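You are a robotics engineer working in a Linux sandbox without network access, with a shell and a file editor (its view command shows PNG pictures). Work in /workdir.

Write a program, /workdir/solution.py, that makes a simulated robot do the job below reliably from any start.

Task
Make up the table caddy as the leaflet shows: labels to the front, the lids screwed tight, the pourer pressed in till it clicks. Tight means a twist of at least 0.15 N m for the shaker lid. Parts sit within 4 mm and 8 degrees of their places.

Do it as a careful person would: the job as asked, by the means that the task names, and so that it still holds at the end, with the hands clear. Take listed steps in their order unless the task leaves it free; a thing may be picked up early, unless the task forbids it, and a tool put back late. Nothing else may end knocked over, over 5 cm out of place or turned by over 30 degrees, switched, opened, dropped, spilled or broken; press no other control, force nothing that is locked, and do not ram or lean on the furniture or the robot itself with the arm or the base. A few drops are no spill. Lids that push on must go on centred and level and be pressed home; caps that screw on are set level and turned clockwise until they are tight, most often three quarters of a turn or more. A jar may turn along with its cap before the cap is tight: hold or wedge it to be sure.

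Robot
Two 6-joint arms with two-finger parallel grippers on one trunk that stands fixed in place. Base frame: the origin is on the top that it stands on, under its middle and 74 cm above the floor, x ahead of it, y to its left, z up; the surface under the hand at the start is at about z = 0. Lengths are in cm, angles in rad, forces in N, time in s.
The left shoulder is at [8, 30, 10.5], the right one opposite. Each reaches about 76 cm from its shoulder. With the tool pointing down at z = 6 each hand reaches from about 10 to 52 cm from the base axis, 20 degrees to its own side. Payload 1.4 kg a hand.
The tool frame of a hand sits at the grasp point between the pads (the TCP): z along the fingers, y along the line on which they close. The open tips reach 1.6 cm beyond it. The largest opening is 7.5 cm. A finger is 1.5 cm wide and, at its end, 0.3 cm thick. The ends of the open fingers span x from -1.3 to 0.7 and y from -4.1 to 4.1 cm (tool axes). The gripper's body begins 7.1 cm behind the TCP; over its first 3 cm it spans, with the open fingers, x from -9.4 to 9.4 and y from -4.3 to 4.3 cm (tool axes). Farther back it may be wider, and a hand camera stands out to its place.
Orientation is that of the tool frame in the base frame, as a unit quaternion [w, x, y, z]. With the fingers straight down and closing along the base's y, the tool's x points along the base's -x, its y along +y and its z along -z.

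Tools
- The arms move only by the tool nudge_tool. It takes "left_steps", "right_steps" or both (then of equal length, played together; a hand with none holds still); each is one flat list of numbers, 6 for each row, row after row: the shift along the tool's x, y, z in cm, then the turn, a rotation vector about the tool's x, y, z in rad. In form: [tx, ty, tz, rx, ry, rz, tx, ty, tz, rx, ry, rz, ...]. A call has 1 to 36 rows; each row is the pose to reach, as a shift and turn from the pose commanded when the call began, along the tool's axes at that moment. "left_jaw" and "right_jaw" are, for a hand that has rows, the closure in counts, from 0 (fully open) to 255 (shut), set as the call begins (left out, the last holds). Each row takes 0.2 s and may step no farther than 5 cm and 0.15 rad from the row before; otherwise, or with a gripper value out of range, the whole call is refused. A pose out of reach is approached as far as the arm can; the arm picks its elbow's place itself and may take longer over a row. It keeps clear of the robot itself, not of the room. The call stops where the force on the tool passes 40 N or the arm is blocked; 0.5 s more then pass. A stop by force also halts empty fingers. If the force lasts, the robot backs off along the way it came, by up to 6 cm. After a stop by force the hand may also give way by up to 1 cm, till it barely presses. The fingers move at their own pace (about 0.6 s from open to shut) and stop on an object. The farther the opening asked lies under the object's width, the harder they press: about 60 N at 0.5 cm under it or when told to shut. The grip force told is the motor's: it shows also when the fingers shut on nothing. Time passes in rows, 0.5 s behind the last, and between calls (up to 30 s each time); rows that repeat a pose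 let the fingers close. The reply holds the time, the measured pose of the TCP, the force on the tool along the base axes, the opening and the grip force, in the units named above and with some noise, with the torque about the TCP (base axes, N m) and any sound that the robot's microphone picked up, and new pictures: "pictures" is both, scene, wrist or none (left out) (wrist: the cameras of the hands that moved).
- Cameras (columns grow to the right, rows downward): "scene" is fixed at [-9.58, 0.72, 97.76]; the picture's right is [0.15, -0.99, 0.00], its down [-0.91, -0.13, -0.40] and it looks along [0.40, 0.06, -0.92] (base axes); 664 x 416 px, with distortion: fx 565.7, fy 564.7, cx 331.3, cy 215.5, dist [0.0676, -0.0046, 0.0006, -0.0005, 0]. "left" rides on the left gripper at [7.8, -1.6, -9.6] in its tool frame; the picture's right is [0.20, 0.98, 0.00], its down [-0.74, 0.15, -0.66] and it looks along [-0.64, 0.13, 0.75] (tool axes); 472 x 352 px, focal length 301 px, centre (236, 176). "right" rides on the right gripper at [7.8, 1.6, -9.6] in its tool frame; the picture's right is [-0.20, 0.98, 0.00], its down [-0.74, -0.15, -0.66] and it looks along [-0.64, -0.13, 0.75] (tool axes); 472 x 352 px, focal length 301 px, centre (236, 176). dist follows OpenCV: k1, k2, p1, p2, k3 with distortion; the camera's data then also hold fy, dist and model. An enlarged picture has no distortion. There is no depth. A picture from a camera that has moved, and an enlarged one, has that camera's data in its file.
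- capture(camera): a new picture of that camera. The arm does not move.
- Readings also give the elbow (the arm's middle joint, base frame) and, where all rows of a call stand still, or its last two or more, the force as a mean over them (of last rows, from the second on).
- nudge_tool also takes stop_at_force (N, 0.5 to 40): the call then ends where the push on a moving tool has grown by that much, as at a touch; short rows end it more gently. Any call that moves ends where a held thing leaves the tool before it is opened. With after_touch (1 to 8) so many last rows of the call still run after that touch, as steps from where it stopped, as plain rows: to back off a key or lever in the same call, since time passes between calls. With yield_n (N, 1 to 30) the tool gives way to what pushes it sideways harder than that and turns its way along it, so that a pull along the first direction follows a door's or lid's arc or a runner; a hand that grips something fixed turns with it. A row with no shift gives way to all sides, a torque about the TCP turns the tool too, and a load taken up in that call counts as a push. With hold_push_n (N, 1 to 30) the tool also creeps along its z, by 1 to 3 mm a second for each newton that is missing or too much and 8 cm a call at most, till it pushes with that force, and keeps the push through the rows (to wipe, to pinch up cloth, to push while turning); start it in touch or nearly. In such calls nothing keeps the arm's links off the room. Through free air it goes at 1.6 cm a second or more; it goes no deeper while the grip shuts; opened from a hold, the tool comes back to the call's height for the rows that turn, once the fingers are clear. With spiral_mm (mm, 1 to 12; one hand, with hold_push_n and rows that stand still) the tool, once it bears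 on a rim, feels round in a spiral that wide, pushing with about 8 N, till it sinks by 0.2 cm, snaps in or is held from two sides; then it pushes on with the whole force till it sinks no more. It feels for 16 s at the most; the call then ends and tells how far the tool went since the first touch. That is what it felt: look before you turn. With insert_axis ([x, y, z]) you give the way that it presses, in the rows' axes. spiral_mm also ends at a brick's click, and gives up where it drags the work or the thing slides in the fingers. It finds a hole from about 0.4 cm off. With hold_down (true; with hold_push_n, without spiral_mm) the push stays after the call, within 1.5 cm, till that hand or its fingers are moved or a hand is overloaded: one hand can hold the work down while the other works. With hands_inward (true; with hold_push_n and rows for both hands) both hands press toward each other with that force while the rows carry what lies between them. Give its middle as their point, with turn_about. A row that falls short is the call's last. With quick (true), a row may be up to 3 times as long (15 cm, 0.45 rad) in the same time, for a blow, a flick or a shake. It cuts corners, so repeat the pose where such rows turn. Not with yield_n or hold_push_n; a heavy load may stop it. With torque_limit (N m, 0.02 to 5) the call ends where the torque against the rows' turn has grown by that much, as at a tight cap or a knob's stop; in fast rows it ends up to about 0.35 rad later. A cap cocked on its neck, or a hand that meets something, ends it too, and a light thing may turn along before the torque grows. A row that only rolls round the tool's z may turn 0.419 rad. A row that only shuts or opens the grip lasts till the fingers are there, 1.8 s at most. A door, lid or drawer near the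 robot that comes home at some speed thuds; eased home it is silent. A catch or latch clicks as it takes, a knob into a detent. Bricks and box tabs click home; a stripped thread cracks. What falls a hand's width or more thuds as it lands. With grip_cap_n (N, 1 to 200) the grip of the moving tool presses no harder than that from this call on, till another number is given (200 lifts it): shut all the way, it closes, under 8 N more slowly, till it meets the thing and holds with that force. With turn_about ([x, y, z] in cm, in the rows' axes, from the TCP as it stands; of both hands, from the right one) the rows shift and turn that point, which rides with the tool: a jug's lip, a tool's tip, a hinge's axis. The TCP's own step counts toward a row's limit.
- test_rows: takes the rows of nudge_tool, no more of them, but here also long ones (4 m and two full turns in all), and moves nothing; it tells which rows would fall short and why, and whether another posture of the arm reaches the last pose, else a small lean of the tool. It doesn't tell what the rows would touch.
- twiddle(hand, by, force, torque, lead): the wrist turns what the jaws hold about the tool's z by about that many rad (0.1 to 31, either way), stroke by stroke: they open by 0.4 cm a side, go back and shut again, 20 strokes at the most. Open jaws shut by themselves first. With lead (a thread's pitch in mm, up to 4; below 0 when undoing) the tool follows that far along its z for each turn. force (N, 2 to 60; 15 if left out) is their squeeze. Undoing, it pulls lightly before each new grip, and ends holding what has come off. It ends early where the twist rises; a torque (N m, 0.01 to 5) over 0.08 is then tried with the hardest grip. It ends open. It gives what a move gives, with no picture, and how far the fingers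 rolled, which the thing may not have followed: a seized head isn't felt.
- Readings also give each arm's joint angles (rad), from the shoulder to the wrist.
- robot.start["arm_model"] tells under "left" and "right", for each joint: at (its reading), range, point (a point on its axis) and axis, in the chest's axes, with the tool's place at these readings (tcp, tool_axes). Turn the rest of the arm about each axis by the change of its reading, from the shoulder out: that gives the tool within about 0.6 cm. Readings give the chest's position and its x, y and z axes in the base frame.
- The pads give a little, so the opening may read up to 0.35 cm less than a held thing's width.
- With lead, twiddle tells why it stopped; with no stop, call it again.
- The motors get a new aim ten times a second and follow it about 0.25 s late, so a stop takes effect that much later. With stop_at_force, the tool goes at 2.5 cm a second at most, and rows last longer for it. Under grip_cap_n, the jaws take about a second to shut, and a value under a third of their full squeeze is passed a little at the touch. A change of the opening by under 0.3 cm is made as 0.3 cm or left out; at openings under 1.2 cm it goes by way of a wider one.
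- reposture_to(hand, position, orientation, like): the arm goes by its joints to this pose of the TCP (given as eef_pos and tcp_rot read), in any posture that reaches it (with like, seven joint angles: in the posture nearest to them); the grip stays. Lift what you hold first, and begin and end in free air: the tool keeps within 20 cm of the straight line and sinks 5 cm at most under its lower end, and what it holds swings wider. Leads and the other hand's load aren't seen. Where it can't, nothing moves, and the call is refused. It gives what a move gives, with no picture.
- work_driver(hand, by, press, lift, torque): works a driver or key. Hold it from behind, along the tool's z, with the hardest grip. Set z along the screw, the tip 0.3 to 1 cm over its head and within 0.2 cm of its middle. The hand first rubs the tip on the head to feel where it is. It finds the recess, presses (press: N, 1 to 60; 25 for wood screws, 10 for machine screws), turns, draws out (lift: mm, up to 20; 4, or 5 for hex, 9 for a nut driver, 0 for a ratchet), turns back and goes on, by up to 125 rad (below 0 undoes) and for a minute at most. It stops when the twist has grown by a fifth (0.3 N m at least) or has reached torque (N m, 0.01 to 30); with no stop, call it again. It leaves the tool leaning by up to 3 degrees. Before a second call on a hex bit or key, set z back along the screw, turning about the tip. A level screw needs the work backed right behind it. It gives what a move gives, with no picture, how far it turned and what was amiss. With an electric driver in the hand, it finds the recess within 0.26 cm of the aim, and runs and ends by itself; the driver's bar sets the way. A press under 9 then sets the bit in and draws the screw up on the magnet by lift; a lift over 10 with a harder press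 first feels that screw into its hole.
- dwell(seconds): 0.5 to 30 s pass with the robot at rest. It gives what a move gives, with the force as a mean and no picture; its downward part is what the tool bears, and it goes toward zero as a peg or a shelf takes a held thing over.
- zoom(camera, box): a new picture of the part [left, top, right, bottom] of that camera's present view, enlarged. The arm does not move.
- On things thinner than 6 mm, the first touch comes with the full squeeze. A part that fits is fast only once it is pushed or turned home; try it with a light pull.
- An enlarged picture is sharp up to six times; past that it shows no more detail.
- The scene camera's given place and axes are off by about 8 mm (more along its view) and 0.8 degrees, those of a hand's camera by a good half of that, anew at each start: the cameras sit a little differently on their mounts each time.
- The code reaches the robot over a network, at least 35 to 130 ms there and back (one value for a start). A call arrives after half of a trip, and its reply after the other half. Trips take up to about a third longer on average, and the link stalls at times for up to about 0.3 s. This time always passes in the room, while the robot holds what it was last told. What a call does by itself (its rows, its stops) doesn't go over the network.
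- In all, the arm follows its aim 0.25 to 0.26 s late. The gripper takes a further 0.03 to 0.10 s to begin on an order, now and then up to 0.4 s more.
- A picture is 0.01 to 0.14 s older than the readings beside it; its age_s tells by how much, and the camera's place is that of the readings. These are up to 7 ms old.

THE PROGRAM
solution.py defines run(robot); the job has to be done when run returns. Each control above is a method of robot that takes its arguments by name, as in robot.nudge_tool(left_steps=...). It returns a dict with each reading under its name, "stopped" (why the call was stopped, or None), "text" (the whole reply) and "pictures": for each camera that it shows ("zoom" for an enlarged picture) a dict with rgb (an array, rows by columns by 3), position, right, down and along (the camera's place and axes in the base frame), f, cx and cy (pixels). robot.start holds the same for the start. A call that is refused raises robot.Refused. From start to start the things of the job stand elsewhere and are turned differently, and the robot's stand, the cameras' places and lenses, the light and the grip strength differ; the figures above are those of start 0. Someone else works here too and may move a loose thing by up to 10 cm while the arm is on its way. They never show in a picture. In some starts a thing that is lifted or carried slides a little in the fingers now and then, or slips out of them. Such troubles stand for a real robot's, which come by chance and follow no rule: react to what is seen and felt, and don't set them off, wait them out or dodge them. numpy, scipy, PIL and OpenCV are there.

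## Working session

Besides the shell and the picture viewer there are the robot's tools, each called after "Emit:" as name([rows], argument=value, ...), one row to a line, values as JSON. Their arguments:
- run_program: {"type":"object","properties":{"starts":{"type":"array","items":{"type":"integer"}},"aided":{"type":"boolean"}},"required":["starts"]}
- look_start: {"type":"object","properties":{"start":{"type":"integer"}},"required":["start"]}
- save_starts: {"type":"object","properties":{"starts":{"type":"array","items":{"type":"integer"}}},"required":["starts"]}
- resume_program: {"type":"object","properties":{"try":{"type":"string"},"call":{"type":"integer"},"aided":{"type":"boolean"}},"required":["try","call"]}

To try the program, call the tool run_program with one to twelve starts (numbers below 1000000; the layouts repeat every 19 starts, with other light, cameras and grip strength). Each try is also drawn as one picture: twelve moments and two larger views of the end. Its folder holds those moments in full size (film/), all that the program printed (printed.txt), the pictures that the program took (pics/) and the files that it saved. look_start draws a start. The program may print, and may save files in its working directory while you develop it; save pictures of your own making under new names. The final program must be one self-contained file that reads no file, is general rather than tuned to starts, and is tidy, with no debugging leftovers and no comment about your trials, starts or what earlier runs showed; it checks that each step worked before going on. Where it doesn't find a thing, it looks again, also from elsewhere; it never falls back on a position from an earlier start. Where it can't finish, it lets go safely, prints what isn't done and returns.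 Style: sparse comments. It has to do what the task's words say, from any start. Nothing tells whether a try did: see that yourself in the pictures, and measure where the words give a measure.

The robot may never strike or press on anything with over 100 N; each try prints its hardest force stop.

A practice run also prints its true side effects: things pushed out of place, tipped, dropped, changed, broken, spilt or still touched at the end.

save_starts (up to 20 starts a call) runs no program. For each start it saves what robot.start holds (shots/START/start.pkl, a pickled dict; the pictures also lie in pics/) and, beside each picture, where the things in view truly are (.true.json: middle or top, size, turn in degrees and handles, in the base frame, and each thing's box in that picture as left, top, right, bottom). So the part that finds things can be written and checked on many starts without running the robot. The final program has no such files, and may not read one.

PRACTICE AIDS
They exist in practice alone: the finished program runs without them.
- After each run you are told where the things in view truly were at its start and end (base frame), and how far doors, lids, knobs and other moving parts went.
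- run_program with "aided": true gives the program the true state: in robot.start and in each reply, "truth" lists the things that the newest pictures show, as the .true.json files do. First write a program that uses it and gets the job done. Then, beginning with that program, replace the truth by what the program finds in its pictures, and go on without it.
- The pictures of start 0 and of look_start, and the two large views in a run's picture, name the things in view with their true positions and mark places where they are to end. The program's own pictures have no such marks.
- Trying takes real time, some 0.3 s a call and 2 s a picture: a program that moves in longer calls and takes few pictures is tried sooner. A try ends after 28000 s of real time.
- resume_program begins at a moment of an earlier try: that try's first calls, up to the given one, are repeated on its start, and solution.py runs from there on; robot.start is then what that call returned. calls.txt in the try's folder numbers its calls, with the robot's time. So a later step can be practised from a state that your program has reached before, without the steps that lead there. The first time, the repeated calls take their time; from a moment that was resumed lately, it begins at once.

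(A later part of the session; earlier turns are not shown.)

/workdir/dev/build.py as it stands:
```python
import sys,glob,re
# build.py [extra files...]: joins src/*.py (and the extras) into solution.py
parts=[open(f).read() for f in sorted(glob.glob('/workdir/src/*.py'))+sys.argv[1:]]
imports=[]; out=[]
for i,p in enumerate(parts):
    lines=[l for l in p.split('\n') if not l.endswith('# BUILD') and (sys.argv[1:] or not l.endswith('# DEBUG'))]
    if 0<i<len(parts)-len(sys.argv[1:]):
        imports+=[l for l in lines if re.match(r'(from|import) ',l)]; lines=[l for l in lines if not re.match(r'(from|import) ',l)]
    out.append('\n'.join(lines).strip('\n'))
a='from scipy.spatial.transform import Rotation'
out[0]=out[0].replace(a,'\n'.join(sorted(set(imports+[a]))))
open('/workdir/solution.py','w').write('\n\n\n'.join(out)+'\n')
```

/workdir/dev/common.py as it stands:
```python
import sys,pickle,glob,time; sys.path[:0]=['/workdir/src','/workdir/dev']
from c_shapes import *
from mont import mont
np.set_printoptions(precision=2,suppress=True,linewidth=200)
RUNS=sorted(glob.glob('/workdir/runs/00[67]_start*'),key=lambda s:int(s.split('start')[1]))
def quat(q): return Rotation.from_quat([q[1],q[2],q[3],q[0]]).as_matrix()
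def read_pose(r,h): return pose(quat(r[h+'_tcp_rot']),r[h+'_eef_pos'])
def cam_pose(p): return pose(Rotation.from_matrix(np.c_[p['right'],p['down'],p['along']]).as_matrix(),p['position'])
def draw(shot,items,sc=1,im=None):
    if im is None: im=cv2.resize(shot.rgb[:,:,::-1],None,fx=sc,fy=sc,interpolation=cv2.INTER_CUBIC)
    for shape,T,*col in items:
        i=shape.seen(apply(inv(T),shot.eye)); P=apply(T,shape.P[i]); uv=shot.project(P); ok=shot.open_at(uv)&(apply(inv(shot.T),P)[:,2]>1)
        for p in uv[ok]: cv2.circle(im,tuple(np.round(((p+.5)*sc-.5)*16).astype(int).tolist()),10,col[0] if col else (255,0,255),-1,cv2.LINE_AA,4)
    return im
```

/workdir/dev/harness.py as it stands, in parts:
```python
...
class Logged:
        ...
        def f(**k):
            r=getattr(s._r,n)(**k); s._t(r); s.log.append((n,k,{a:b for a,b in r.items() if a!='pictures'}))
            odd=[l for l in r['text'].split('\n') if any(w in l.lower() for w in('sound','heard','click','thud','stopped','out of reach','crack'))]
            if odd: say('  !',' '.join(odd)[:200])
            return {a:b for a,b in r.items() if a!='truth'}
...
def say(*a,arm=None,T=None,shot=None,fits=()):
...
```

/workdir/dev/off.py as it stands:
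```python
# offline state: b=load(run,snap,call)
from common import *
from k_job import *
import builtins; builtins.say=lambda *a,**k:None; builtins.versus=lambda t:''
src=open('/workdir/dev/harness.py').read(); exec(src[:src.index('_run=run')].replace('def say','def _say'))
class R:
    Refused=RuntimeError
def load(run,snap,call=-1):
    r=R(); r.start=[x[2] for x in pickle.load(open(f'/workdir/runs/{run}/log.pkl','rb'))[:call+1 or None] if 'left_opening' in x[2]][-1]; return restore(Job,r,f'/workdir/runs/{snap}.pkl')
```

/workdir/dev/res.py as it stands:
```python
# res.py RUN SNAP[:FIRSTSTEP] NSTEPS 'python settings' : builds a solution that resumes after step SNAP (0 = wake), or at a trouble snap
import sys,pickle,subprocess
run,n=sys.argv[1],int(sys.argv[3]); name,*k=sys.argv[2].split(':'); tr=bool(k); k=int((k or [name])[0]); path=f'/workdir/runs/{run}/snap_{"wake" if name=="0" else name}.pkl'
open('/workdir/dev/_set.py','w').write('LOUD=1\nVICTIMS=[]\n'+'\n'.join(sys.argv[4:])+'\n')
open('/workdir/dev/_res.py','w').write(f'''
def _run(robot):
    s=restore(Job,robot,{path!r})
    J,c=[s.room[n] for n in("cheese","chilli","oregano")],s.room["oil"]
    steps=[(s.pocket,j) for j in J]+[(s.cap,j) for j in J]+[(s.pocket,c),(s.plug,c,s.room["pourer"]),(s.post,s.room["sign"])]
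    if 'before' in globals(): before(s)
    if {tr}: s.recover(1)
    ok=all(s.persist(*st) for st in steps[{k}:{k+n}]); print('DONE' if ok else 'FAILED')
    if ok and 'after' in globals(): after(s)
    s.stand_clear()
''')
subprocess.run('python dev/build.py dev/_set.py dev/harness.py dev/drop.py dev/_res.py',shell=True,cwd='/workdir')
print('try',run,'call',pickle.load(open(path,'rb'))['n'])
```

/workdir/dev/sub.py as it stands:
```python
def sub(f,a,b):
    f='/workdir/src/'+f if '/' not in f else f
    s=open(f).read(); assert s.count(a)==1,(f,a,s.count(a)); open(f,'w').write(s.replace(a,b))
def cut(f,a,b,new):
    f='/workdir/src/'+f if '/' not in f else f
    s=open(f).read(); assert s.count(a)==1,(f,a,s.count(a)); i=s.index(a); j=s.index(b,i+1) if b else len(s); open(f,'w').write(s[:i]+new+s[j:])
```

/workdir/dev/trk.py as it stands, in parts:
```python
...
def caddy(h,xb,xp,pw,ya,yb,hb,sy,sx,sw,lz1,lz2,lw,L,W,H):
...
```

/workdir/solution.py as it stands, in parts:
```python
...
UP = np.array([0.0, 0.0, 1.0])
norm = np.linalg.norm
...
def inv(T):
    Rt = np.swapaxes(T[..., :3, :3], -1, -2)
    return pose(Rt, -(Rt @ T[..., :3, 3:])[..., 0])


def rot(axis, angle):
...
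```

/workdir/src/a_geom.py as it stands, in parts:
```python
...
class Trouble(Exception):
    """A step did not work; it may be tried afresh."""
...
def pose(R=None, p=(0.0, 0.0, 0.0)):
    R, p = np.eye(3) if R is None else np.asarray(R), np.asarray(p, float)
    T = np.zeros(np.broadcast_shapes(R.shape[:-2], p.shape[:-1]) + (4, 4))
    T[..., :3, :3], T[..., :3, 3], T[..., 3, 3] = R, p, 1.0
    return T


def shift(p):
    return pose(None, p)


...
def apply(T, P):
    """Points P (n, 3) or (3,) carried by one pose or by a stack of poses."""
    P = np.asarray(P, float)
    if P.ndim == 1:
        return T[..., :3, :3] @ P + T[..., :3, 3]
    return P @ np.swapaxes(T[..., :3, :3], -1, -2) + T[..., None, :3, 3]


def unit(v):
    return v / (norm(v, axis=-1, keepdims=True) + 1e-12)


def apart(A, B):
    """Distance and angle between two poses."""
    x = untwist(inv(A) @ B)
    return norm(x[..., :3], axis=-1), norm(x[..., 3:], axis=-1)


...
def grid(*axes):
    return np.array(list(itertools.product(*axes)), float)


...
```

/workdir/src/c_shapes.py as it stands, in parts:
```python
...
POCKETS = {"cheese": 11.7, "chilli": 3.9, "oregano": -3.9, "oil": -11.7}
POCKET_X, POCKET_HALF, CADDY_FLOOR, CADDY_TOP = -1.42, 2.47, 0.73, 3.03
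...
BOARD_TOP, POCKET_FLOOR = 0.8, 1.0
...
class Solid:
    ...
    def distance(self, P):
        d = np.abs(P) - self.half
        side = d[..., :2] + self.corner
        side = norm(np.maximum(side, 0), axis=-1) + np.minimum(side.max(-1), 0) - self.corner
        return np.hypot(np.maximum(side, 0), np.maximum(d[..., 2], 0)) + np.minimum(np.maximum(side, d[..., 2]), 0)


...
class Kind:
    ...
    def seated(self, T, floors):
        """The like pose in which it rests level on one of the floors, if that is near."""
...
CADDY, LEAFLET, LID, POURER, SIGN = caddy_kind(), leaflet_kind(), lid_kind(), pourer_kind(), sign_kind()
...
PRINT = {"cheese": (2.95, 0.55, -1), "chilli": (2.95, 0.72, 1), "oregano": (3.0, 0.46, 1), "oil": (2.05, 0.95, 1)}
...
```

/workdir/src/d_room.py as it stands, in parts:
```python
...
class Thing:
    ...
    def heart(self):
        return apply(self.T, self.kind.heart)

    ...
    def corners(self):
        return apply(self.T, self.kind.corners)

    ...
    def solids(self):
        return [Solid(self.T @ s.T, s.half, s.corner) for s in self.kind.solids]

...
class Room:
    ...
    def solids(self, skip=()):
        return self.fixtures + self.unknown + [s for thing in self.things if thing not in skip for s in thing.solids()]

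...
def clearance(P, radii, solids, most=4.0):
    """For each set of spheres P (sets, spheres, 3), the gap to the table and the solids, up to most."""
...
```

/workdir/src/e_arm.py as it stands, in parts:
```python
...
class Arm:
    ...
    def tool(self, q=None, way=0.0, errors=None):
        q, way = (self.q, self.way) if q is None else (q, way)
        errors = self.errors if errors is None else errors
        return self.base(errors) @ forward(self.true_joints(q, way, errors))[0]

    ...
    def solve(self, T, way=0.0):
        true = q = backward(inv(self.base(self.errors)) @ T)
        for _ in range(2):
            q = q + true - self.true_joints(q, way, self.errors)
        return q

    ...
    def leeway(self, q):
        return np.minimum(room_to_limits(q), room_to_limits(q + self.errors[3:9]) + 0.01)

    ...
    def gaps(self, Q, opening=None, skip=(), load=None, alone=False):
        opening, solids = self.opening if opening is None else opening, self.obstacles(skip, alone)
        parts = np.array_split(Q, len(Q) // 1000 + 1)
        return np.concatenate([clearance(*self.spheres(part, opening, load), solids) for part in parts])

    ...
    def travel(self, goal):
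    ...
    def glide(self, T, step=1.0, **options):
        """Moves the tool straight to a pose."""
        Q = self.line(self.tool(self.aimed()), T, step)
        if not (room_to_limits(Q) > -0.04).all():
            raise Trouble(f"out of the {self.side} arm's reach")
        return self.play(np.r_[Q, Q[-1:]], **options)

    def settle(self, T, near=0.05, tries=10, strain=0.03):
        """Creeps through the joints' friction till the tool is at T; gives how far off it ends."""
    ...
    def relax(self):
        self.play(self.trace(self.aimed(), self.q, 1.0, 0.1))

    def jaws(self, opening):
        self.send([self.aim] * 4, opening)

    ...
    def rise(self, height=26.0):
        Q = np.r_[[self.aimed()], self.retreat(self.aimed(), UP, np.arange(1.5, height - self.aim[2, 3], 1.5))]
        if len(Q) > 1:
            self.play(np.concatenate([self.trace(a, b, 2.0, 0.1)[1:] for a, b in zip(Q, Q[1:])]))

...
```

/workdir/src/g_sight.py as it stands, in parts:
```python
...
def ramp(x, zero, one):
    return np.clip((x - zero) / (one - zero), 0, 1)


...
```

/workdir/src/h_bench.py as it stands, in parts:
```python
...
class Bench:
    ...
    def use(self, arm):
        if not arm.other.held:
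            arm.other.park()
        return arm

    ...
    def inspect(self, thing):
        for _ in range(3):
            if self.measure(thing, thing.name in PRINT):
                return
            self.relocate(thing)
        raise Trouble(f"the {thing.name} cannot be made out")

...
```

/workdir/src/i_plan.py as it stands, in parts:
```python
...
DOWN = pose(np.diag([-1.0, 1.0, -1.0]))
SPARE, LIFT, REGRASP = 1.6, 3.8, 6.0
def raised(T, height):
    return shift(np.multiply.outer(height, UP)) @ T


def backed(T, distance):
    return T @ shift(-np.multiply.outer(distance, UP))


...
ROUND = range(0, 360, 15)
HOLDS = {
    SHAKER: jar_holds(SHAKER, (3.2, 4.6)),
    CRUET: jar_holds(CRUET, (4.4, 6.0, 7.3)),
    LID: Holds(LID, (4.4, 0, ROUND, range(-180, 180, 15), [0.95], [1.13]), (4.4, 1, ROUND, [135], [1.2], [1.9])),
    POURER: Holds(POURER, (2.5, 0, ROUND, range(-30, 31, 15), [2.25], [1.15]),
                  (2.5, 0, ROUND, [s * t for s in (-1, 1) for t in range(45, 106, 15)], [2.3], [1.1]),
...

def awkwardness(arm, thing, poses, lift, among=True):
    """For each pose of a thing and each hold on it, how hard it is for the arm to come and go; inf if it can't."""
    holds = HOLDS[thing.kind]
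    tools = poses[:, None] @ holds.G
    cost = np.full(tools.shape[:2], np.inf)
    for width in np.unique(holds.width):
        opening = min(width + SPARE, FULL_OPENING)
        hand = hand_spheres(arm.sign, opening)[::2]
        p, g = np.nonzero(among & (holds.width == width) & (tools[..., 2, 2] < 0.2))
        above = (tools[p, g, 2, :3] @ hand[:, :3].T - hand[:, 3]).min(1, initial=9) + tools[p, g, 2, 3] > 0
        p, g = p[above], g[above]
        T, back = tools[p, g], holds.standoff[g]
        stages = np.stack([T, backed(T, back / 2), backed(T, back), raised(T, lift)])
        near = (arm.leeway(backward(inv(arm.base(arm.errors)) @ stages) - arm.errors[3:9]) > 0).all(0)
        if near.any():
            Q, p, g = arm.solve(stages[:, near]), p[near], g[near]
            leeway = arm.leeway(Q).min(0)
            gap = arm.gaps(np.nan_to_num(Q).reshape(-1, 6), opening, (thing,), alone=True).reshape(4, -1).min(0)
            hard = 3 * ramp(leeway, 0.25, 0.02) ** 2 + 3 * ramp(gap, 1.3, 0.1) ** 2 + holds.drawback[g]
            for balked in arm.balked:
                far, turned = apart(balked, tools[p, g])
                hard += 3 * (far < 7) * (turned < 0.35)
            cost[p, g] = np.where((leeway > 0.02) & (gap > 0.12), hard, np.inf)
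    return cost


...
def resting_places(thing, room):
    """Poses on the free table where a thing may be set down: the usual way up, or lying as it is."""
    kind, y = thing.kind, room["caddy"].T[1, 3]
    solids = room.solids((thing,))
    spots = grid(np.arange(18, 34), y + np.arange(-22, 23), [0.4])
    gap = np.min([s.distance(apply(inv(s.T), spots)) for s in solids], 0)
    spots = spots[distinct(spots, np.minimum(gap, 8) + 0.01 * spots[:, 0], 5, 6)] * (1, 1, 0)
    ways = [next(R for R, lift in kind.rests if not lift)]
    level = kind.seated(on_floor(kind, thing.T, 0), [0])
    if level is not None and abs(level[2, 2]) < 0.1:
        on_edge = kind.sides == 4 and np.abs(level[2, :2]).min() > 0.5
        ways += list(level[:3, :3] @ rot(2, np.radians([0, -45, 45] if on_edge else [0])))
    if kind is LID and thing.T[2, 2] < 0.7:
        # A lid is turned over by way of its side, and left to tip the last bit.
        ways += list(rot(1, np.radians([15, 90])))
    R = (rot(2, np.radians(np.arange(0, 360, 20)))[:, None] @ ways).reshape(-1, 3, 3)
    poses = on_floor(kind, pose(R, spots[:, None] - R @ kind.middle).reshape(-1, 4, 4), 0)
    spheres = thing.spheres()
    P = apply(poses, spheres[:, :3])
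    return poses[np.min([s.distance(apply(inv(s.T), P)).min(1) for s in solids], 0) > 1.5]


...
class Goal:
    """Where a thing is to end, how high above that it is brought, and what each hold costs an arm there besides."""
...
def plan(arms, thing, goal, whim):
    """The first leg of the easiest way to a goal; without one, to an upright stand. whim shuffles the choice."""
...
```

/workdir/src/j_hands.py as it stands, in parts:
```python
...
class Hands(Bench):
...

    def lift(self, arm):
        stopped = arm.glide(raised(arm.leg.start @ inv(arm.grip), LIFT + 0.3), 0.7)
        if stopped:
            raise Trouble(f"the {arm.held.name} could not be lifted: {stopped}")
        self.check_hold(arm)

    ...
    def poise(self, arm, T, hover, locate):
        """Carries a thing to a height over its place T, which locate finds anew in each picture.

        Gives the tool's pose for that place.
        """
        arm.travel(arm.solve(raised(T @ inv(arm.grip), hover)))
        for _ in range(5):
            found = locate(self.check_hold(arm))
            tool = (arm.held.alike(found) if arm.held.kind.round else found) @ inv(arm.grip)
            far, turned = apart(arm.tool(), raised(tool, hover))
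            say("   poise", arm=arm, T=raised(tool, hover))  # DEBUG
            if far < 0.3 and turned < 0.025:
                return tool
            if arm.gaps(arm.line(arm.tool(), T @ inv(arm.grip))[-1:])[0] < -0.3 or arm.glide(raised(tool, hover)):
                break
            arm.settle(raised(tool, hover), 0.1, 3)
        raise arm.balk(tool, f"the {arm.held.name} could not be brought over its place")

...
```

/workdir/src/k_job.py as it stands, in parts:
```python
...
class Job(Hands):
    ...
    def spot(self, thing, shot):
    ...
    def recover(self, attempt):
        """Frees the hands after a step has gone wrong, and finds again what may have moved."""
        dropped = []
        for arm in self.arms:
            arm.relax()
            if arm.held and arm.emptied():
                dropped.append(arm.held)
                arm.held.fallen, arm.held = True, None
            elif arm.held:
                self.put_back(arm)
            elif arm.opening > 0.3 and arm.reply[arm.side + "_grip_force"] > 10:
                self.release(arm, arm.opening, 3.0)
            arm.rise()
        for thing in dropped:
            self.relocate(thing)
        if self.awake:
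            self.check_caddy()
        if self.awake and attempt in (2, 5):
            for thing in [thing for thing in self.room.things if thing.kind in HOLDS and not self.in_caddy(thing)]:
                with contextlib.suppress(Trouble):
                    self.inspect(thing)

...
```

View /workdir/v/a.png

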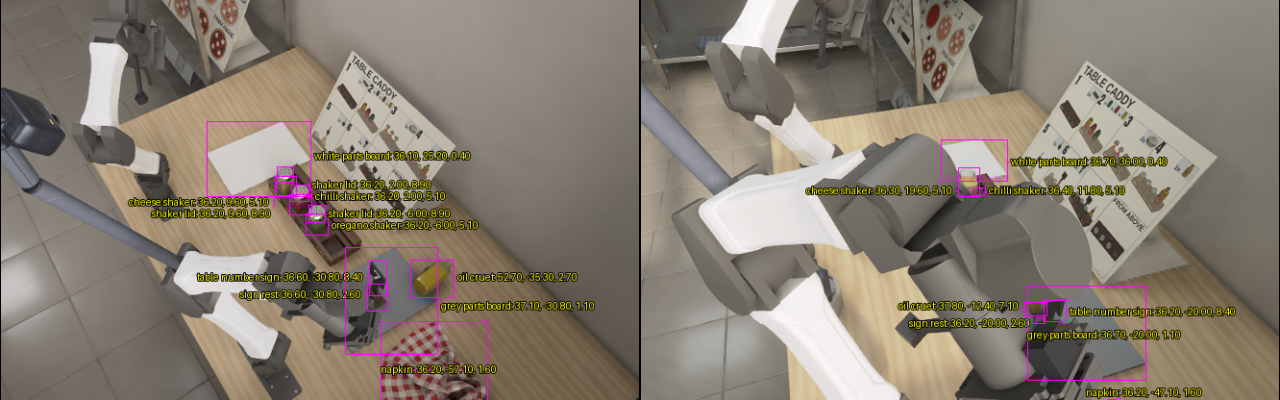

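```bash
cd /workdir && export OMP_NUM_THREADS=1 && sed -n 248,256p runs/037_start64/lines.txt | cut -c1-150; cat > dev/z4.py <<'E'
from off import *
def why(b,th,n=6):
  H=HOLDS[th.kind]; print(th.name,th.middle,'axis',th.T[:3,2],'x',th.T[:3,0],'low %.2f'%th.corners[:,2].min())
  for arm in b.arms:
    out=[]
    for g in range(len(H.G)):
        T=th.T@H.G[g]
        if T[2,2]>.2: continue
        st=np.array([T,backed(T,H.standoff[g]),raised(T,LIFT)]); Q=arm.solve(st)
        lw=arm.leeway(Q); gp=arm.gaps(np.nan_to_num(Q),min(H.width[g]+1.6,7.5),(th,),alone=True)
        out.append((min(lw.min()*5,gp.min()),g,H.width[g],H.tilt[g],T[:3,2],lw,gp))
    for o in sorted(out,key=lambda o:-o[0])[:n]:
        if o[0]>-3: print('  ',arm.side,*o[1:])
if __name__=='__main__':
  b=load('037_start64','037_start64/snap_trouble539',538); why(b,b.room['oil'])
  b=load('037_start66','037_start66/snap_trouble298',297); why(b,b.room['oregano']); print(b.caddy.T[:3,3],b.room['leaflet'].T[:3,3])
E
python dev/z4.py
```

```text
532  truly [(' cruet', [52.7, -35.3, 2.7], 99)] BAD oil d[ 0.31  0.02 -0.7 ] t98/99 y0
534   caddy at 0.80 267 [-0.03 -0.04  0.02] #69 caddy d[ 0.03 -0.05 -0.18] t1/0 y-0
536    measure oil 1 0.77 0.59 147 0.92 #70 BAD oil d[ 0.18 -0.04 -0.58] t99/99 y0
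536    marks [0.16  nan  nan  nan]
538    measure oil 2 0.78 0.58 298 0.91 #71 BAD oil d[ 0.07  0.1  -0.43] t99/99 y0
538    marks [0.16  nan  nan 0.94]
538   plan:1780 < fetch:1990 < pocket:2025 < persist:2221
snap trouble539 call 538 MB 653
543   caddy at 0.80 265 [-0.07  0.03  0.03] #72 caddy d[-0.01  0.01 -0.17] t1/0 y0
oil [ 52.77 -35.2    2.27] axis [ 0.98  0.12 -0.16] x [ 0.11 -0.99 -0.03] low -0.46
   right 97 4.6 -120.0 [ 0.35  0.07 -0.93] [0.73 0.61 0.59] [1.02 1.35 2.7 ]
   right 99 4.6 -105.0 [ 0.1   0.05 -0.99] [0.33 0.18 0.17] [1.13 2.37 2.58]
   right 100 4.6 -105.0 [ 0.1   0.05 -0.99] [0.29 0.09 0.12] [0.54 3.65 3.82]
   right 101 4.6 -105.0 [ 0.1   0.05 -0.99] [0.27 0.1  0.09] [1.34 3.61 3.89]
   right 95 4.6 -120.0 [ 0.35  0.07 -0.93] [0.75 0.63 0.61] [1.23 0.42 1.55]
   right 94 4.6 -120.0 [ 0.35  0.07 -0.93] [0.77 0.63 0.64] [0.48 0.38 1.8 ]
oregano [45.38 -4.4   2.28] axis [ 0.05  1.   -0.  ] x [-0. -0. -1.] low 0.00
   left 183 4.6 45.0 [-0.04 -0.71 -0.71] [0.77 0.7  0.68] [-1.18 -0.52  0.45]
   left 15 4.6 -75.0 [-0.01 -0.26 -0.97] [-0.07 -0.05 -0.07] [-1.18  0.6   0.54]
   left 187 4.6 60.0 [-0.03 -0.5  -0.87] [0.48 0.37 0.32] [-1.2   0.14  0.47]
   left 13 4.6 -75.0 [-0.01 -0.26 -0.97] [-0.09 -0.08 -0.09] [-1.22  0.6   0.54]
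   left 186 4.6 60.0 [-0.03 -0.5  -0.87] [0.5  0.36 0.34] [-1.26  0.31 -0.22]
   left 181 4.6 45.0 [-0.04 -0.71 -0.71] [0.79 0.68 0.68] [-1.26  0.19  0.45]
   right 11 4.6 -90.0 [-0. -0. -1.] [ 0.13 -0.1  -0.09] [-1.1   0.88  0.68]
   right 7 4.6 -105.0 [ 0.01  0.26 -0.97] [0.45 0.32 0.31] [-1.11  0.62  0.55]
   right 191 4.6 75.0 [-0.01 -0.26 -0.97] [-0.22 -0.24 -0.22] [-1.16  0.62  0.55]
   right 9 4.6 -90.0 [-0. -0. -1.] [ 0.18 -0.01  0.  ] [-1.18  0.88  0.68]
   right 5 4.6 -105.0 [ 0.01  0.26 -0.97] [0.47 0.34 0.33] [-1.19  0.62  0.55]
   right 189 4.6 75.0 [-0.01 -0.26 -0.97] [-0.19 -0.21 -0.19] [-1.2   0.62  0.55]
[37.83  8.02  0.  ] [62.28  8.53  0.01]
```

```bash
cd /workdir && export OMP_NUM_THREADS=1 && cat > /tmp/e.py <<'E'
import sys; sys.path.insert(0,'/workdir/dev')
from sub import *
cut('i_plan.py','    level = kind.seated(on_floor','    if kind is LID and thing.T[2, 2] < 0.7','''    if abs(thing.T[2, 2]) < 0.6:
        step = 2 * np.pi / (360 if kind.round else 8 if kind.sides == 4 else 2)
        k = round(np.arctan2(thing.T[2, 1], -thing.T[2, 0]) / step)
        on_edge = kind.sides == 4 and k % 2
        ways += list(rot(1, np.pi / 2) @ rot(2, step * np.array([k, k - 1, k + 1] if on_edge else [k])))
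''')
open('/workdir/src/i_plan.py','a').write('''

def plan_push(arms, thing, whim):
    """An arm and the first and last pose of its shut hand, for pushing a thing to where it is easier to take."""
    spheres, low, options = thing.spheres(), thing.corners[:, 2].min(), []
    turns = np.radians(grid(range(0, 360, 30), range(-30, 31, 15)))
    hands = pose(rot(2, turns[:, 0]) @ rot(1, turns[:, 1])) @ DOWN @ shift(-1.6 * UP)
    for way in rot(2, np.radians(ROUND))[:, :, 0]:
        moves = shift(np.outer(np.arange(13), way))
        gaps = clearance(apply(moves @ thing.T, spheres[:, :3]), spheres[:, 3], arms[0].room.solids((thing,)))
        moves = moves[np.cumprod(gaps > min(gaps[0], 0) - 0.15) > 0][4::2]
        if not len(moves):
            continue
        ease = np.min([awkwardness(arm, thing, moves @ thing.T, LIFT).min(1) for arm in arms], 0)
        ray = thing.heart * (1, 1, 0) - np.outer(np.arange(0, 14, 0.2), way) + UP * (max(low, 0) + min(1.3, thing.heart[2] - low))
        clear = np.min([s.distance(apply(inv(s.T), ray)) for s in thing.solids()], 0) > 1.7
        first = shift(ray[np.flatnonzero(~clear).max(initial=0) + 1]) @ hands
        for arm in arms:
            Q = arm.solve(np.r_[[raised(first, 4), first], moves[:, None] @ first])
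            gap = np.r_[arm.gaps(np.nan_to_num(Q[:2]).reshape(-1, 6), 0.0, alone=True),
                        arm.gaps(np.nan_to_num(Q[2:]).reshape(-1, 6), 0.0, (thing,), alone=True)].reshape(len(Q), -1)
            gap, leeway = np.minimum.accumulate(gap)[2:], np.minimum.accumulate(arm.leeway(Q))[2:]
            cost = strain(leeway, gap) + (ease + 0.15 * norm(moves[:, :3, 3], axis=1))[:, None] + whim * arm.random.random()
            m, h = np.unravel_index(cost.argmin(), cost.shape)
            options.append((cost[m, h], arm, first[h], moves[m] @ first[h]))
    cost, *push = min(options, key=lambda option: option[0], default=[np.inf])
    if np.isinf(cost):
        raise Trouble(f"no arm can get at the {thing.name}")
    return push
''')
sub('i_plan.py','''def awkwardness(''','''def strain(leeway, gap):
    """The cost of coming so near to the joints' limits and to other things."""
    return np.where((leeway > 0.02) & (gap > 0.12), 3 * ramp(leeway, 0.25, 0.02) ** 2 + 3 * ramp(gap, 1.3, 0.1) ** 2, np.inf)


def awkwardness(''')
cut('i_plan.py','            leeway = arm.leeway(Q).min(0)\n','    return cost\n','''            gap = arm.gaps(np.nan_to_num(Q).reshape(-1, 6), opening, (thing,), alone=True).reshape(4, -1).min(0)
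            cost[p, g] = strain(arm.leeway(Q).min(0), gap) + holds.drawback[g]
            for balked in arm.balked:
                far, turned = apart(balked, tools[p, g])
                cost[p, g] += 3 * (far < 7) * (turned < 0.35)
''')
sub('j_hands.py','''    def lift(self, arm):''','''    def push(self, thing, whim):
        """Shoves a thing out of a tight spot."""
        arm, first, last = plan_push(self.arms, thing, whim)
        say(" push", arm.side, first[:3, 3], first[:3, 2], last[:3, 3] - first[:3, 3])  # DEBUG
        self.use(arm).jaws(0)
        arm.travel(arm.solve(raised(first, 4)))
        if not (arm.glide(first, 0.7, stop_at_force=12) or arm.settle(first, 0.15, 3) > 0.7):
            arm.glide(last, 0.6, stop_at_force=15)
            thing.T = shift(arm.tool()[:3, 3] - first[:3, 3] - 1.2 * unit(last - first.T)) @ thing.T
        arm.relax()
        arm.rise()
        arm.balked, thing.fallen = [], True

    def lift(self, arm):''')
sub('j_hands.py','''            thing.T = shift(arm.tool()[:3, 3] - first[:3, 3] - 1.2 * unit(last - first.T)) @ thing.T
''','''            way = unit(last[:3, 3] - first[:3, 3])
            thing.T = shift(way * max(way @ (arm.tool() - first)[:3, 3] - 1.2, 0)) @ thing.T
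''')
E
python /tmp/e.py; cat > dev/z5.py <<'E'
from off import *
for run,sn,nm in (('037_start64',539,'oil'),('037_start66',298,'oregano'),('032_start52',238,'chilli')):
    b=load(run,f'{run}/snap_trouble{sn}',sn-1); th=b.room[nm]; H=HOLDS[th.kind]
    goal=Goal(b.caddy.T@shift((POCKET_X,POCKETS[nm],POCKET_FLOOR)),3.0)
    t=time.time()
    try: leg=plan(b.arms,th,goal,0); print(nm,leg.arm.side,H.tilt[leg.hold],leg.end[:3,3],leg.end[2,2],leg.cost)
    except Trouble as e: print(e)
    t1=time.time()
    try: arm,f,l=plan_push(b.arms,th,0); print('  push',th.middle,arm.side,f[:3,3],f[:3,2],f[:3,0],l[:3,3]-f[:3,3])
    except Trouble as e: print(e)
    print('  %.1f %.1f'%(t1-t,time.time()-t1))
E
python dev/z5.py
```

```text
oil right -120.0 [ 27.15 -18.47   2.28] 6.123233995736766e-17 18.831169174772338
  push [ 52.77 -35.2    2.27] right [ 50.66 -31.25   2.9 ] [ 0.  0. -1.] [-0. -1.  0.] [ 0. -4.  0.]
  12.0 1.7
no arm can bring the oregano to its place
  push [45.38 -4.4   2.28] right [ 42.62 -10.21   2.9 ] [ 0.  0. -1.] [-1.  0.  0.] [2.   3.46 0.  ]
  25.1 1.5
chilli right -60.0 [19.   10.41  0.  ] 1.0 19.584550928699265
  push [14.53 24.28  4.1 ] left [16.31 28.74  2.69] [-0.43 -0.25 -0.87] [-0.75 -0.43  0.5 ] [-2.07 -7.73  0.  ]
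  4.3 3.7
```

```bash
cd /workdir && export OMP_NUM_THREADS=1 && cat > /tmp/e.py <<'E'
import sys; sys.path.insert(0,'/workdir/dev')
from sub import *
sub('i_plan.py','np.cumprod(gaps > min(gaps[0], 0) - 0.15)','np.cumprod(gaps > np.clip(gaps[0], -0.5, 0) - 0.15)')
sub('i_plan.py','''            cost[p, g] = strain(arm.leeway(Q).min(0), gap) + holds.drawback[g]
            for balked in arm.balked:
                far, turned = apart(balked, tools[p, g])
                cost[p, g] += 3 * (far < 7) * (turned < 0.35)
''','''            failures = sum((far < 7) & (turned < 0.35) for far, turned in (apart(T, tools[p, g]) for T in arm.balked))
            cost[p, g] = strain(arm.leeway(Q).min(0), gap) + holds.drawback[g] + np.where(failures > 1, np.inf, 3 * failures)
''')
sub('j_hands.py','''        arm, first, last = plan_push''','''        for arm in self.arms:
            arm.balked = []
        arm, first, last = plan_push''')
sub('j_hands.py','arm.balked, thing.fallen = [], True','thing.fallen = True')
sub('k_job.py','''        for _ in range(5):
            self.inspect(thing)
            leg = plan(self.arms, thing, goal if thing.faced or thing.name not in PRINT else None, whim)
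''','''        for _ in range(7):
            self.inspect(thing)
            try:
                leg = plan(self.arms, thing, goal if thing.faced or thing.name not in PRINT else None, whim)
            except Trouble:
                self.push(thing, whim)
                continue
''')
E
python /tmp/e.py; python dev/res.py 037_start66 trouble266:2 1 LOUD=1
```

```text
try 037_start66 call 265
```

Emit:
resume_program(try="037_start66", call=265, aided=true)

```text
start 66: the program ran to its end; ended at 1056 s after 132 calls; force stops 0; side effects: none; picture: runs/040_start66/film.png
truly, at the start (base frame, cm): cheese shaker middle [40.8, 27.6, 4.9], turned -71.0 degrees; chilli shaker middle [55.7, 39.5, 2.3], turned 67.0 degrees; oregano shaker middle [46.4, -15.8, 4.9], turned -94.0 degrees; oil cruet middle [37.8, -12.4, 7.1], turned -149.0 degrees; table number sign middle [36.2, -20.0, 8.4], turned -90.0 degrees; shaker lid middle [31.3, 29.1, 1.7], turned -104.0 degrees; shaker lid middle [30.0, 43.2, 1.7], turned 47.0 degrees; shaker lid middle [28.0, -13.4, 1.7], turned 52.0 degrees; oil pourer middle [29.2, -24.5, 4.1], turned -90.0 degrees; white parts board middle [36.7, 36.0, 0.4], turned -90.0 degrees; sign rest middle [36.2, -20.0, 2.6], turned -90.0 degrees; grey parts board middle [36.7, -20.0, 1.1], turned -90.0 degrees; napkin middle [36.2, -47.1, 1.6], its own corners [[40.2, -50.3, 0.1], [35.0, -56.2, 1.6], [25.8, -44.1, 0.1], [46.0, -34.5, 0.1]], 34% lying open; table caddy middle [37.7, 8.0, 2.5], turned -90.0 degrees; caddy leaflet middle [62.5, 8.4, 13.3], turned -91.0 degrees
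truly, at the end (base frame, cm): cheese shaker middle [36.3, 19.6, 5.1], turned -90.0 degrees; chilli shaker middle [36.4, 11.8, 5.1], turned -90.0 degrees; oregano shaker middle [36.2, 4.1, 5.1], turned -90.0 degrees; oil cruet middle [37.8, -12.4, 7.1], turned -149.0 degrees; table number sign middle [36.2, -20.0, 8.4], turned -90.0 degrees; shaker lid middle [28.0, -13.4, 1.7], turned 52.0 degrees; napkin middle [36.2, -47.1, 1.6], its own corners [[40.2, -50.3, 0.1], [35.0, -56.2, 1.6], [25.8, -44.1, 0.1], [46.0, -34.5, 0.1]], 34% lying open; white parts board middle [36.7, 36.0, 0.4], turned -90.0 degrees; sign rest middle [36.2, -20.0, 2.6], turned -90.0 degrees; grey parts board middle [36.7, -20.0, 1.1], turned -90.0 degrees
17  truly [('shaker', [45.4, -4.5, 2.3], 90)] oregano d[ 0.2   0.19 -0.02] t90/90 y0
34  push right [ 42.61 -10.21   2.9 ] [ 0.  0. -1.] [2.   3.46 0.  ]
53  push right [44.67 -8.29  2.9 ] [ 0.  0. -1.] [2.07 7.73 0.  ]
66  leg oregano d[ 0.01  0.32 -0.02] t90/90 y0 faced left tilt 45 w4.6 cost 12.2 [19.   -3.98  0.  ]
90  leg oregano d[0.09 0.12 0.  ] t0/0 y0 faced right tilt -15 w4.6 cost 1.2 final
130  pocketed oregano d[0.18 0.02 0.  ] t0/0 y0 faced
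DONE
calls 133 cpu 164 MB 307
```

```bash
cd /workdir; cat > dev/_set.py <<'E'
LOUD=0
VICTIMS=['cheese','chilli','oregano','oil','lid','lid','lid','pourer','sign']
RATE=0.55
SPAN=(5,12)
E
python dev/build.py dev/_set.py dev/harness.py dev/drop.py
```

```text
(no output)
```

Emit:
run_program(starts=[67,68,69,70,71,72], aided=true)

```text
start 67: the program ran to its end; ended at 1759 s after 613 calls; force stops 0; side effects: none; picture: runs/041_start67/film.png
truly, at the start (base frame, cm): cheese shaker middle [37.8, 25.3, 4.9], turned 87.0 degrees; chilli shaker middle [42.2, 46.1, 2.3], turned 29.0 degrees; oregano shaker middle [45.7, -24.4, 4.9], turned 177.0 degrees; oil cruet middle [38.7, -32.4, 7.1], turned 136.0 degrees; table number sign middle [32.9, -24.8, 8.4], turned -85.0 degrees; shaker lid middle [29.0, 24.4, 1.7], turned -173.0 degrees; shaker lid middle [31.0, 31.2, 1.7], turned 14.0 degrees; oil pourer middle [26.4, -30.0, 4.1], turned -85.0 degrees; white parts board middle [36.7, 31.0, 0.4], turned -90.0 degrees; sign rest middle [32.9, -24.8, 2.6], turned -85.0 degrees; grey parts board middle [33.4, -24.8, 1.1], turned -85.0 degrees; table caddy middle [37.7, 3.0, 2.5], turned -90.0 degrees; caddy leaflet middle [62.0, 8.7, 13.3], turned -89.0 degrees; napkin middle [36.2, -52.1, 1.6], its own corners [[40.2, -55.3, 0.1], [35.0, -61.2, 1.6], [25.8, -49.1, 0.1], [46.0, -39.5, 0.1]], 34% lying open
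truly, at the end (base frame, cm): cheese shaker middle [36.2, 14.7, 5.1], turned -91.0 degrees; chilli shaker middle [36.2, 6.8, 5.1], turned -89.0 degrees; oregano shaker middle [36.4, -0.8, 5.1], turned -90.0 degrees; table number sign middle [32.9, -24.8, 8.4], turned -85.0 degrees; shaker lid middle [36.2, 14.7, 8.9], turned -44.0 degrees; shaker lid middle [36.2, 6.8, 8.9], turned 134.0 degrees; shaker lid middle [30.3, -13.5, 0.9], turned -96.0 degrees; oil pourer middle [26.4, -30.0, 4.1], turned -85.0 degrees; napkin middle [36.2, -52.1, 1.6], its own corners [[40.2, -55.3, 0.1], [35.0, -61.2, 1.6], [25.8, -49.1, 0.1], [46.0, -39.5, 0.1]], 34% lying open; sign rest middle [32.9, -24.8, 2.6], turned -85.0 degrees; white parts board middle [36.7, 31.0, 0.4], turned -90.0 degrees; grey parts board middle [33.4, -24.8, 1.1], turned -85.0 degrees
setback: the right arm was stopped on its way: injected
setback: the right arm was stopped on its way: injected
setback: no arm can get at the lid
setback: no arm can get at the lid
setback: no arm can get at the lid
setback: no arm can get at the lid
setback: no arm can get at the lid
setback: no arm can get at the lid
setback: no arm can get at the lid
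not done: lid tight on the oregano shaker; cruet in its pocket; pourer pressed in; sign in its slot
calls 614 cpu 638 MB 622

start 68: the program ran to its end; ended at 2448 s after 1039 calls; force stops 0; side effects: none; picture: runs/041_start68/film.png
truly, at the start (base frame, cm): cheese shaker middle [41.2, 22.3, 4.9], turned -177.0 degrees; chilli shaker middle [40.1, 36.4, 4.7], turned 141.0 degrees; oregano shaker middle [46.3, -23.0, 4.9], turned -22.0 degrees; oil cruet middle [36.1, -50.0, 2.4], turned -77.0 degrees; table number sign middle [35.7, -30.1, 8.4], turned -88.0 degrees; shaker lid middle [31.8, 21.5, 1.7], turned -123.0 degrees; shaker lid middle [30.7, 30.2, 1.7], turned -90.0 degrees; shaker lid middle [28.1, -25.9, 1.7], turned -88.0 degrees; oil pourer middle [28.9, -34.8, 4.1], turned -88.0 degrees; sign rest middle [35.7, -30.1, 2.6], turned -88.0 degrees; white parts board middle [36.7, 26.0, 0.4], turned -90.0 degrees; grey parts board middle [36.2, -30.0, 1.1], turned -88.0 degrees; table caddy middle [37.7, -2.0, 2.5], turned -90.0 degrees; napkin middle [36.1, -57.5, 1.4], its own corners [[40.2, -60.4, 0.1], [35.0, -66.6, 1.7], [25.7, -54.1, 0.1], [46.0, -44.4, 0.1]], 35% lying open; caddy leaflet middle [62.2, -4.9, 13.3], turned -90.0 degrees
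truly, at the end (base frame, cm): chilli shaker middle [36.2, 1.8, 5.1], turned -89.0 degrees; oregano shaker middle [36.3, -6.0, 5.1], turned -91.0 degrees; oil cruet middle [36.4, -13.7, 7.3], turned -90.0 degrees; table number sign middle [41.5, -1.9, 8.1], turned -90.0 degrees; shaker lid middle [36.2, 9.8, 8.9], turned -41.0 degrees; shaker lid middle [36.2, 1.8, 8.9], turned -38.0 degrees; shaker lid middle [36.3, -6.0, 8.9], turned 4.0 degrees; oil pourer middle [36.4, -13.7, 15.4], turned 48.0 degrees; napkin middle [36.1, -57.3, 1.4], its own corners [[40.2, -60.4, 0.1], [35.0, -66.6, 1.7], [25.4, -54.0, 0.1], [46.1, -44.4, 0.1]], 36% lying open; sign rest middle [35.7, -30.1, 2.6], turned -88.0 degrees; grey parts board middle [36.2, -30.0, 1.1], turned -88.0 degrees; white parts board middle [36.7, 26.0, 0.4], turned -90.0 degrees
setback: the right arm was stopped on its way: injected
setback: the right arm was stopped on its way: injected
setback: the left arm was stopped on its way: injected
setback: the right arm was stopped on its way: injected
setback: the left arm was stopped on its way: injected
setback: the right arm was stopped on its way: injected
the caddy is made up
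calls 1040 cpu 488 MB 631

start 69: the program ran to its end; ended at 3608 s after 1382 calls; force stops 0; side effects: none; picture: runs/041_start69/film.png
truly, at the start (base frame, cm): cheese shaker middle [56.3, 39.5, 2.3], turned -92.0 degrees; chilli shaker middle [41.8, 34.1, 4.9], turned -47.0 degrees; oregano shaker middle [45.3, -22.2, 4.9], turned 85.0 degrees; oil cruet middle [56.8, -31.0, 3.0], turned -90.0 degrees; table number sign middle [35.7, -24.0, 8.4], turned -93.0 degrees; shaker lid middle [30.7, 26.8, 1.7], turned -90.0 degrees; shaker lid middle [30.7, 35.2, 1.7], turned -90.0 degrees; shaker lid middle [29.2, -20.9, 1.7], turned -99.0 degrees; oil pourer middle [28.5, -28.1, 4.1], turned -93.0 degrees; white parts board middle [36.7, 31.0, 0.4], turned -90.0 degrees; sign rest middle [35.7, -24.0, 2.6], turned -93.0 degrees; grey parts board middle [36.2, -24.0, 1.1], turned -93.0 degrees; napkin middle [36.2, -52.1, 1.6], its own corners [[40.2, -55.3, 0.1], [35.0, -61.2, 1.6], [25.8, -49.1, 0.1], [46.0, -39.5, 0.1]], 34% lying open; table caddy middle [37.7, 3.0, 2.5], turned -90.0 degrees; caddy leaflet middle [61.5, 5.8, 13.3], turned -90.0 degrees
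truly, at the end (base frame, cm): cheese shaker middle [36.4, 14.8, 5.1], turned -90.0 degrees; chilli shaker middle [36.3, 6.9, 5.1], turned -90.0 degrees; oregano shaker middle [36.4, -0.9, 5.1], turned -90.0 degrees; oil cruet middle [56.8, -31.0, 3.0], turned -90.0 degrees; table number sign middle [35.7, -24.0, 8.4], turned -93.0 degrees; shaker lid middle [38.8, 20.7, 2.5], turned 97.0 degrees; shaker lid middle [30.7, 35.2, 1.7], turned -90.0 degrees; shaker lid middle [29.2, -20.9, 1.7], turned -99.0 degrees; oil pourer middle [28.5, -28.1, 4.1], turned -93.0 degrees; napkin middle [36.2, -52.1, 1.6], its own corners [[40.2, -55.3, 0.1], [35.0, -61.2, 1.6], [25.8, -49.1, 0.1], [46.0, -39.5, 0.1]], 34% lying open; white parts board middle [36.7, 31.0, 0.4], turned -90.0 degrees; sign rest middle [35.7, -24.0, 2.6], turned -93.0 degrees; grey parts board middle [36.2, -24.0, 1.1], turned -93.0 degrees
setback: the right arm was stopped on its way: injected
setback: the left arm was stopped on its way: injected
setback: the right arm was stopped on its way: stopped in row 13 (right hand): the held thing left the tool; the commanded pose is now the measured one
setback: the right arm was stopped on its way: injected
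setback: the left arm was stopped on its way: injected
setback: the lid is not to be found
setback: the lid is not to be found
setback: the lid is not to be found
setback: the lid is not to be found
setback: the lid is not to be found
setback: the lid is not to be found
setback: the lid is not to be found
not done: lid tight on the cheese shaker; lid tight on the chilli shaker; lid tight on the oregano shaker; cruet in its pocket; pourer pressed in; sign in its slot
calls 1383 cpu 833 MB 635

start 70: the program ran to its end; ended at 3220 s after 1323 calls; force stops 0; side effects: none; picture: runs/041_start70/film.png
truly, at the start (base frame, cm): cheese shaker middle [47.4, 42.0, 4.9], turned -7.0 degrees; chilli shaker middle [43.3, 54.9, 4.9], turned -113.0 degrees; oregano shaker middle [49.6, 2.1, 2.3], turned -89.0 degrees; oil cruet middle [30.7, -18.8, 7.1], turned -10.0 degrees; table number sign middle [32.6, -10.4, 8.4], turned -98.0 degrees; shaker lid middle [30.7, 41.8, 1.7], turned -90.0 degrees; shaker lid middle [30.7, 50.2, 1.7], turned -90.0 degrees; shaker lid middle [26.6, -4.4, 1.7], turned 116.0 degrees; oil pourer middle [23.4, -12.4, 2.0], turned -21.0 degrees; napkin middle [36.2, -37.1, 1.6], its own corners [[40.2, -40.3, 0.1], [35.0, -46.2, 1.6], [25.8, -34.1, 0.1], [46.0, -24.5, 0.1]], 34% lying open; white parts board middle [36.7, 46.0, 0.4], turned -90.0 degrees; sign rest middle [32.6, -10.4, 2.6], turned -98.0 degrees; grey parts board middle [33.1, -10.4, 1.1], turned -98.0 degrees; table caddy middle [37.7, 18.0, 2.5], turned -90.0 degrees
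truly, at the end (base frame, cm): cheese shaker middle [36.4, 29.6, 5.1], turned -92.0 degrees; chilli shaker middle [36.3, 21.8, 5.1], turned -91.0 degrees; oregano shaker middle [36.2, 14.1, 5.1], turned -90.0 degrees; oil cruet middle [36.4, 6.1, 7.3], turned -90.0 degrees; table number sign middle [41.5, 17.9, 8.1], turned -90.0 degrees; shaker lid middle [36.4, 29.6, 8.9], turned -115.0 degrees; shaker lid middle [36.2, 14.1, 8.9], turned 24.0 degrees; shaker lid middle [36.3, 21.8, 8.9], turned 17.0 degrees; oil pourer middle [36.4, 6.1, 15.4], turned 44.0 degrees; napkin middle [36.2, -37.1, 1.6], its own corners [[40.2, -40.3, 0.1], [35.0, -46.2, 1.6], [25.8, -34.1, 0.1], [46.0, -24.5, 0.1]], 34% lying open; white parts board middle [36.7, 46.0, 0.4], turned -90.0 degrees; table caddy middle [37.7, 18.0, 2.5], turned -90.0 degrees
setback: the left arm was stopped on its way: injected
setback: the right arm was stopped on its way: injected
setback: the left arm was stopped on its way: injected
setback: the lid is not to be found
setback: the lid is not to be found
setback: the left arm was stopped on its way: injected
setback: the left arm was stopped on its way: injected
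setback: the right arm was stopped on its way: injected
setback: the left arm was stopped on its way: injected
the caddy is made up
calls 1324 cpu 619 MB 575

start 71: the program ran to its end; ended at 2444 s after 1038 calls; force stops 0; side effects: none; picture: runs/041_start71/film.png
truly, at the start (base frame, cm): cheese shaker middle [48.2, 44.3, 4.9], turned 115.0 degrees; chilli shaker middle [40.1, 50.7, 4.9], turned 140.0 degrees; oregano shaker middle [43.1, -2.3, 4.9], turned -54.0 degrees; oil cruet middle [40.7, -17.8, 7.1], turned -68.0 degrees; table number sign middle [36.2, -10.0, 8.4], turned -90.0 degrees; shaker lid middle [30.7, 41.8, 1.7], turned -90.0 degrees; shaker lid middle [30.7, 50.2, 1.7], turned -90.0 degrees; shaker lid middle [28.7, -5.5, 1.7], turned -90.0 degrees; oil pourer middle [29.2, -14.5, 4.1], turned -90.0 degrees; napkin middle [36.2, -37.1, 1.6], its own corners [[40.2, -40.3, 0.1], [35.0, -46.2, 1.6], [25.8, -34.1, 0.1], [46.0, -24.5, 0.1]], 34% lying open; sign rest middle [36.2, -10.0, 2.6], turned -90.0 degrees; grey parts board middle [36.7, -10.0, 1.1], turned -90.0 degrees; white parts board middle [36.7, 46.0, 0.4], turned -90.0 degrees; table caddy middle [37.7, 18.0, 2.5], turned -90.0 degrees
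truly, at the end (base frame, cm): cheese shaker middle [36.2, 29.6, 5.1], turned -91.0 degrees; chilli shaker middle [36.1, 22.0, 5.1], turned -90.0 degrees; oregano shaker middle [36.2, 14.1, 5.1], turned -91.0 degrees; oil cruet middle [36.3, 6.3, 7.3], turned -90.0 degrees; table number sign middle [41.5, 17.9, 8.1], turned 90.0 degrees; shaker lid middle [36.2, 29.6, 8.9], turned 35.0 degrees; shaker lid middle [36.2, 14.1, 8.9], turned -39.0 degrees; shaker lid middle [36.1, 22.0, 8.9], turned 90.0 degrees; oil pourer middle [36.3, 6.3, 15.4], turned -15.0 degrees; napkin middle [36.2, -37.1, 1.6], its own corners [[40.2, -40.3, 0.1], [35.0, -46.2, 1.6], [25.8, -34.1, 0.1], [46.0, -24.5, 0.1]], 34% lying open; white parts board middle [36.7, 46.0, 0.4], turned -90.0 degrees
setback: the left arm was stopped on its way: injected
setback: the left arm was stopped on its way: injected
setback: the chilli could not be lifted: stopped in row 7 (left hand): the held thing left the tool; the commanded pose is now the measured one
setback: the left arm was stopped on its way: injected
setback: the right arm was stopped on its way: injected
setback: the left arm was stopped on its way: injected
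the caddy is made up
calls 1039 cpu 427 MB 620

start 72: the program ran to its end; ended at 2854 s after 1156 calls; force stops 0; side effects: none; picture: runs/041_start72/film.png
truly, at the start (base frame, cm): cheese shaker middle [45.6, 8.0, 4.9], turned -20.0 degrees; chilli shaker middle [38.6, 12.7, 4.9], turned 62.0 degrees; oregano shaker middle [42.8, -30.6, 4.6], turned 90.0 degrees; oil cruet middle [38.6, -48.1, 7.1], turned -81.0 degrees; table number sign middle [32.1, -41.1, 8.4], turned -91.0 degrees; shaker lid middle [26.6, 8.7, 1.7], turned 81.0 degrees; shaker lid middle [30.1, 21.1, 1.7], turned -97.0 degrees; shaker lid middle [24.7, -36.5, 1.7], turned -91.0 degrees; oil pourer middle [23.3, -42.0, 2.0], turned -79.0 degrees; white parts board middle [35.5, 16.2, 0.4], turned -97.0 degrees; sign rest middle [32.1, -41.1, 2.6], turned -91.0 degrees; grey parts board middle [32.6, -41.2, 1.1], turned -91.0 degrees; napkin middle [36.2, -67.1, 1.6], its own corners [[40.2, -70.3, 0.1], [35.0, -76.2, 1.6], [25.8, -64.1, 0.1], [46.0, -54.5, 0.1]], 34% lying open; table caddy middle [37.7, -12.0, 2.5], turned -90.0 degrees; caddy leaflet middle [62.8, -9.4, 13.3], turned -92.0 degrees
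truly, at the end (base frame, cm): cheese shaker middle [36.3, -0.3, 5.1], turned -93.0 degrees; chilli shaker middle [36.4, -8.2, 5.1], turned -90.0 degrees; oregano shaker middle [36.5, -16.0, 5.1], turned -90.0 degrees; oil cruet middle [36.3, -23.7, 7.3], turned -90.0 degrees; table number sign middle [41.5, -11.9, 8.1], turned -90.0 degrees; shaker lid middle [36.3, -0.3, 8.9], turned 91.0 degrees; shaker lid middle [36.4, -8.2, 8.9], turned 160.0 degrees; shaker lid middle [36.5, -16.0, 8.9], turned 1.0 degrees; oil pourer middle [36.3, -23.7, 15.4], turned 77.0 degrees; sign rest middle [32.1, -41.2, 2.6], turned -92.0 degrees; grey parts board middle [32.6, -41.2, 1.1], turned -91.0 degrees; napkin middle [36.2, -67.1, 1.6], its own corners [[40.2, -70.3, 0.1], [35.0, -76.2, 1.6], [25.8, -64.1, 0.1], [46.0, -54.5, 0.1]], 34% lying open; white parts board middle [35.5, 16.2, 0.4], turned -97.0 degrees
setback: the right arm was stopped on its way: injected
setback: the right arm was stopped on its way: stopped in row 8 (right hand): the held thing left the tool; the commanded pose is now the measured one
setback: the right arm was stopped on its way: injected
setback: the right arm was stopped on its way: injected
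setback: the right arm was stopped on its way: injected
setback: the right arm was stopped on its way: injected
setback: the right arm was stopped on its way: injected
the caddy is made up
calls 1157 cpu 555 MB 727
```

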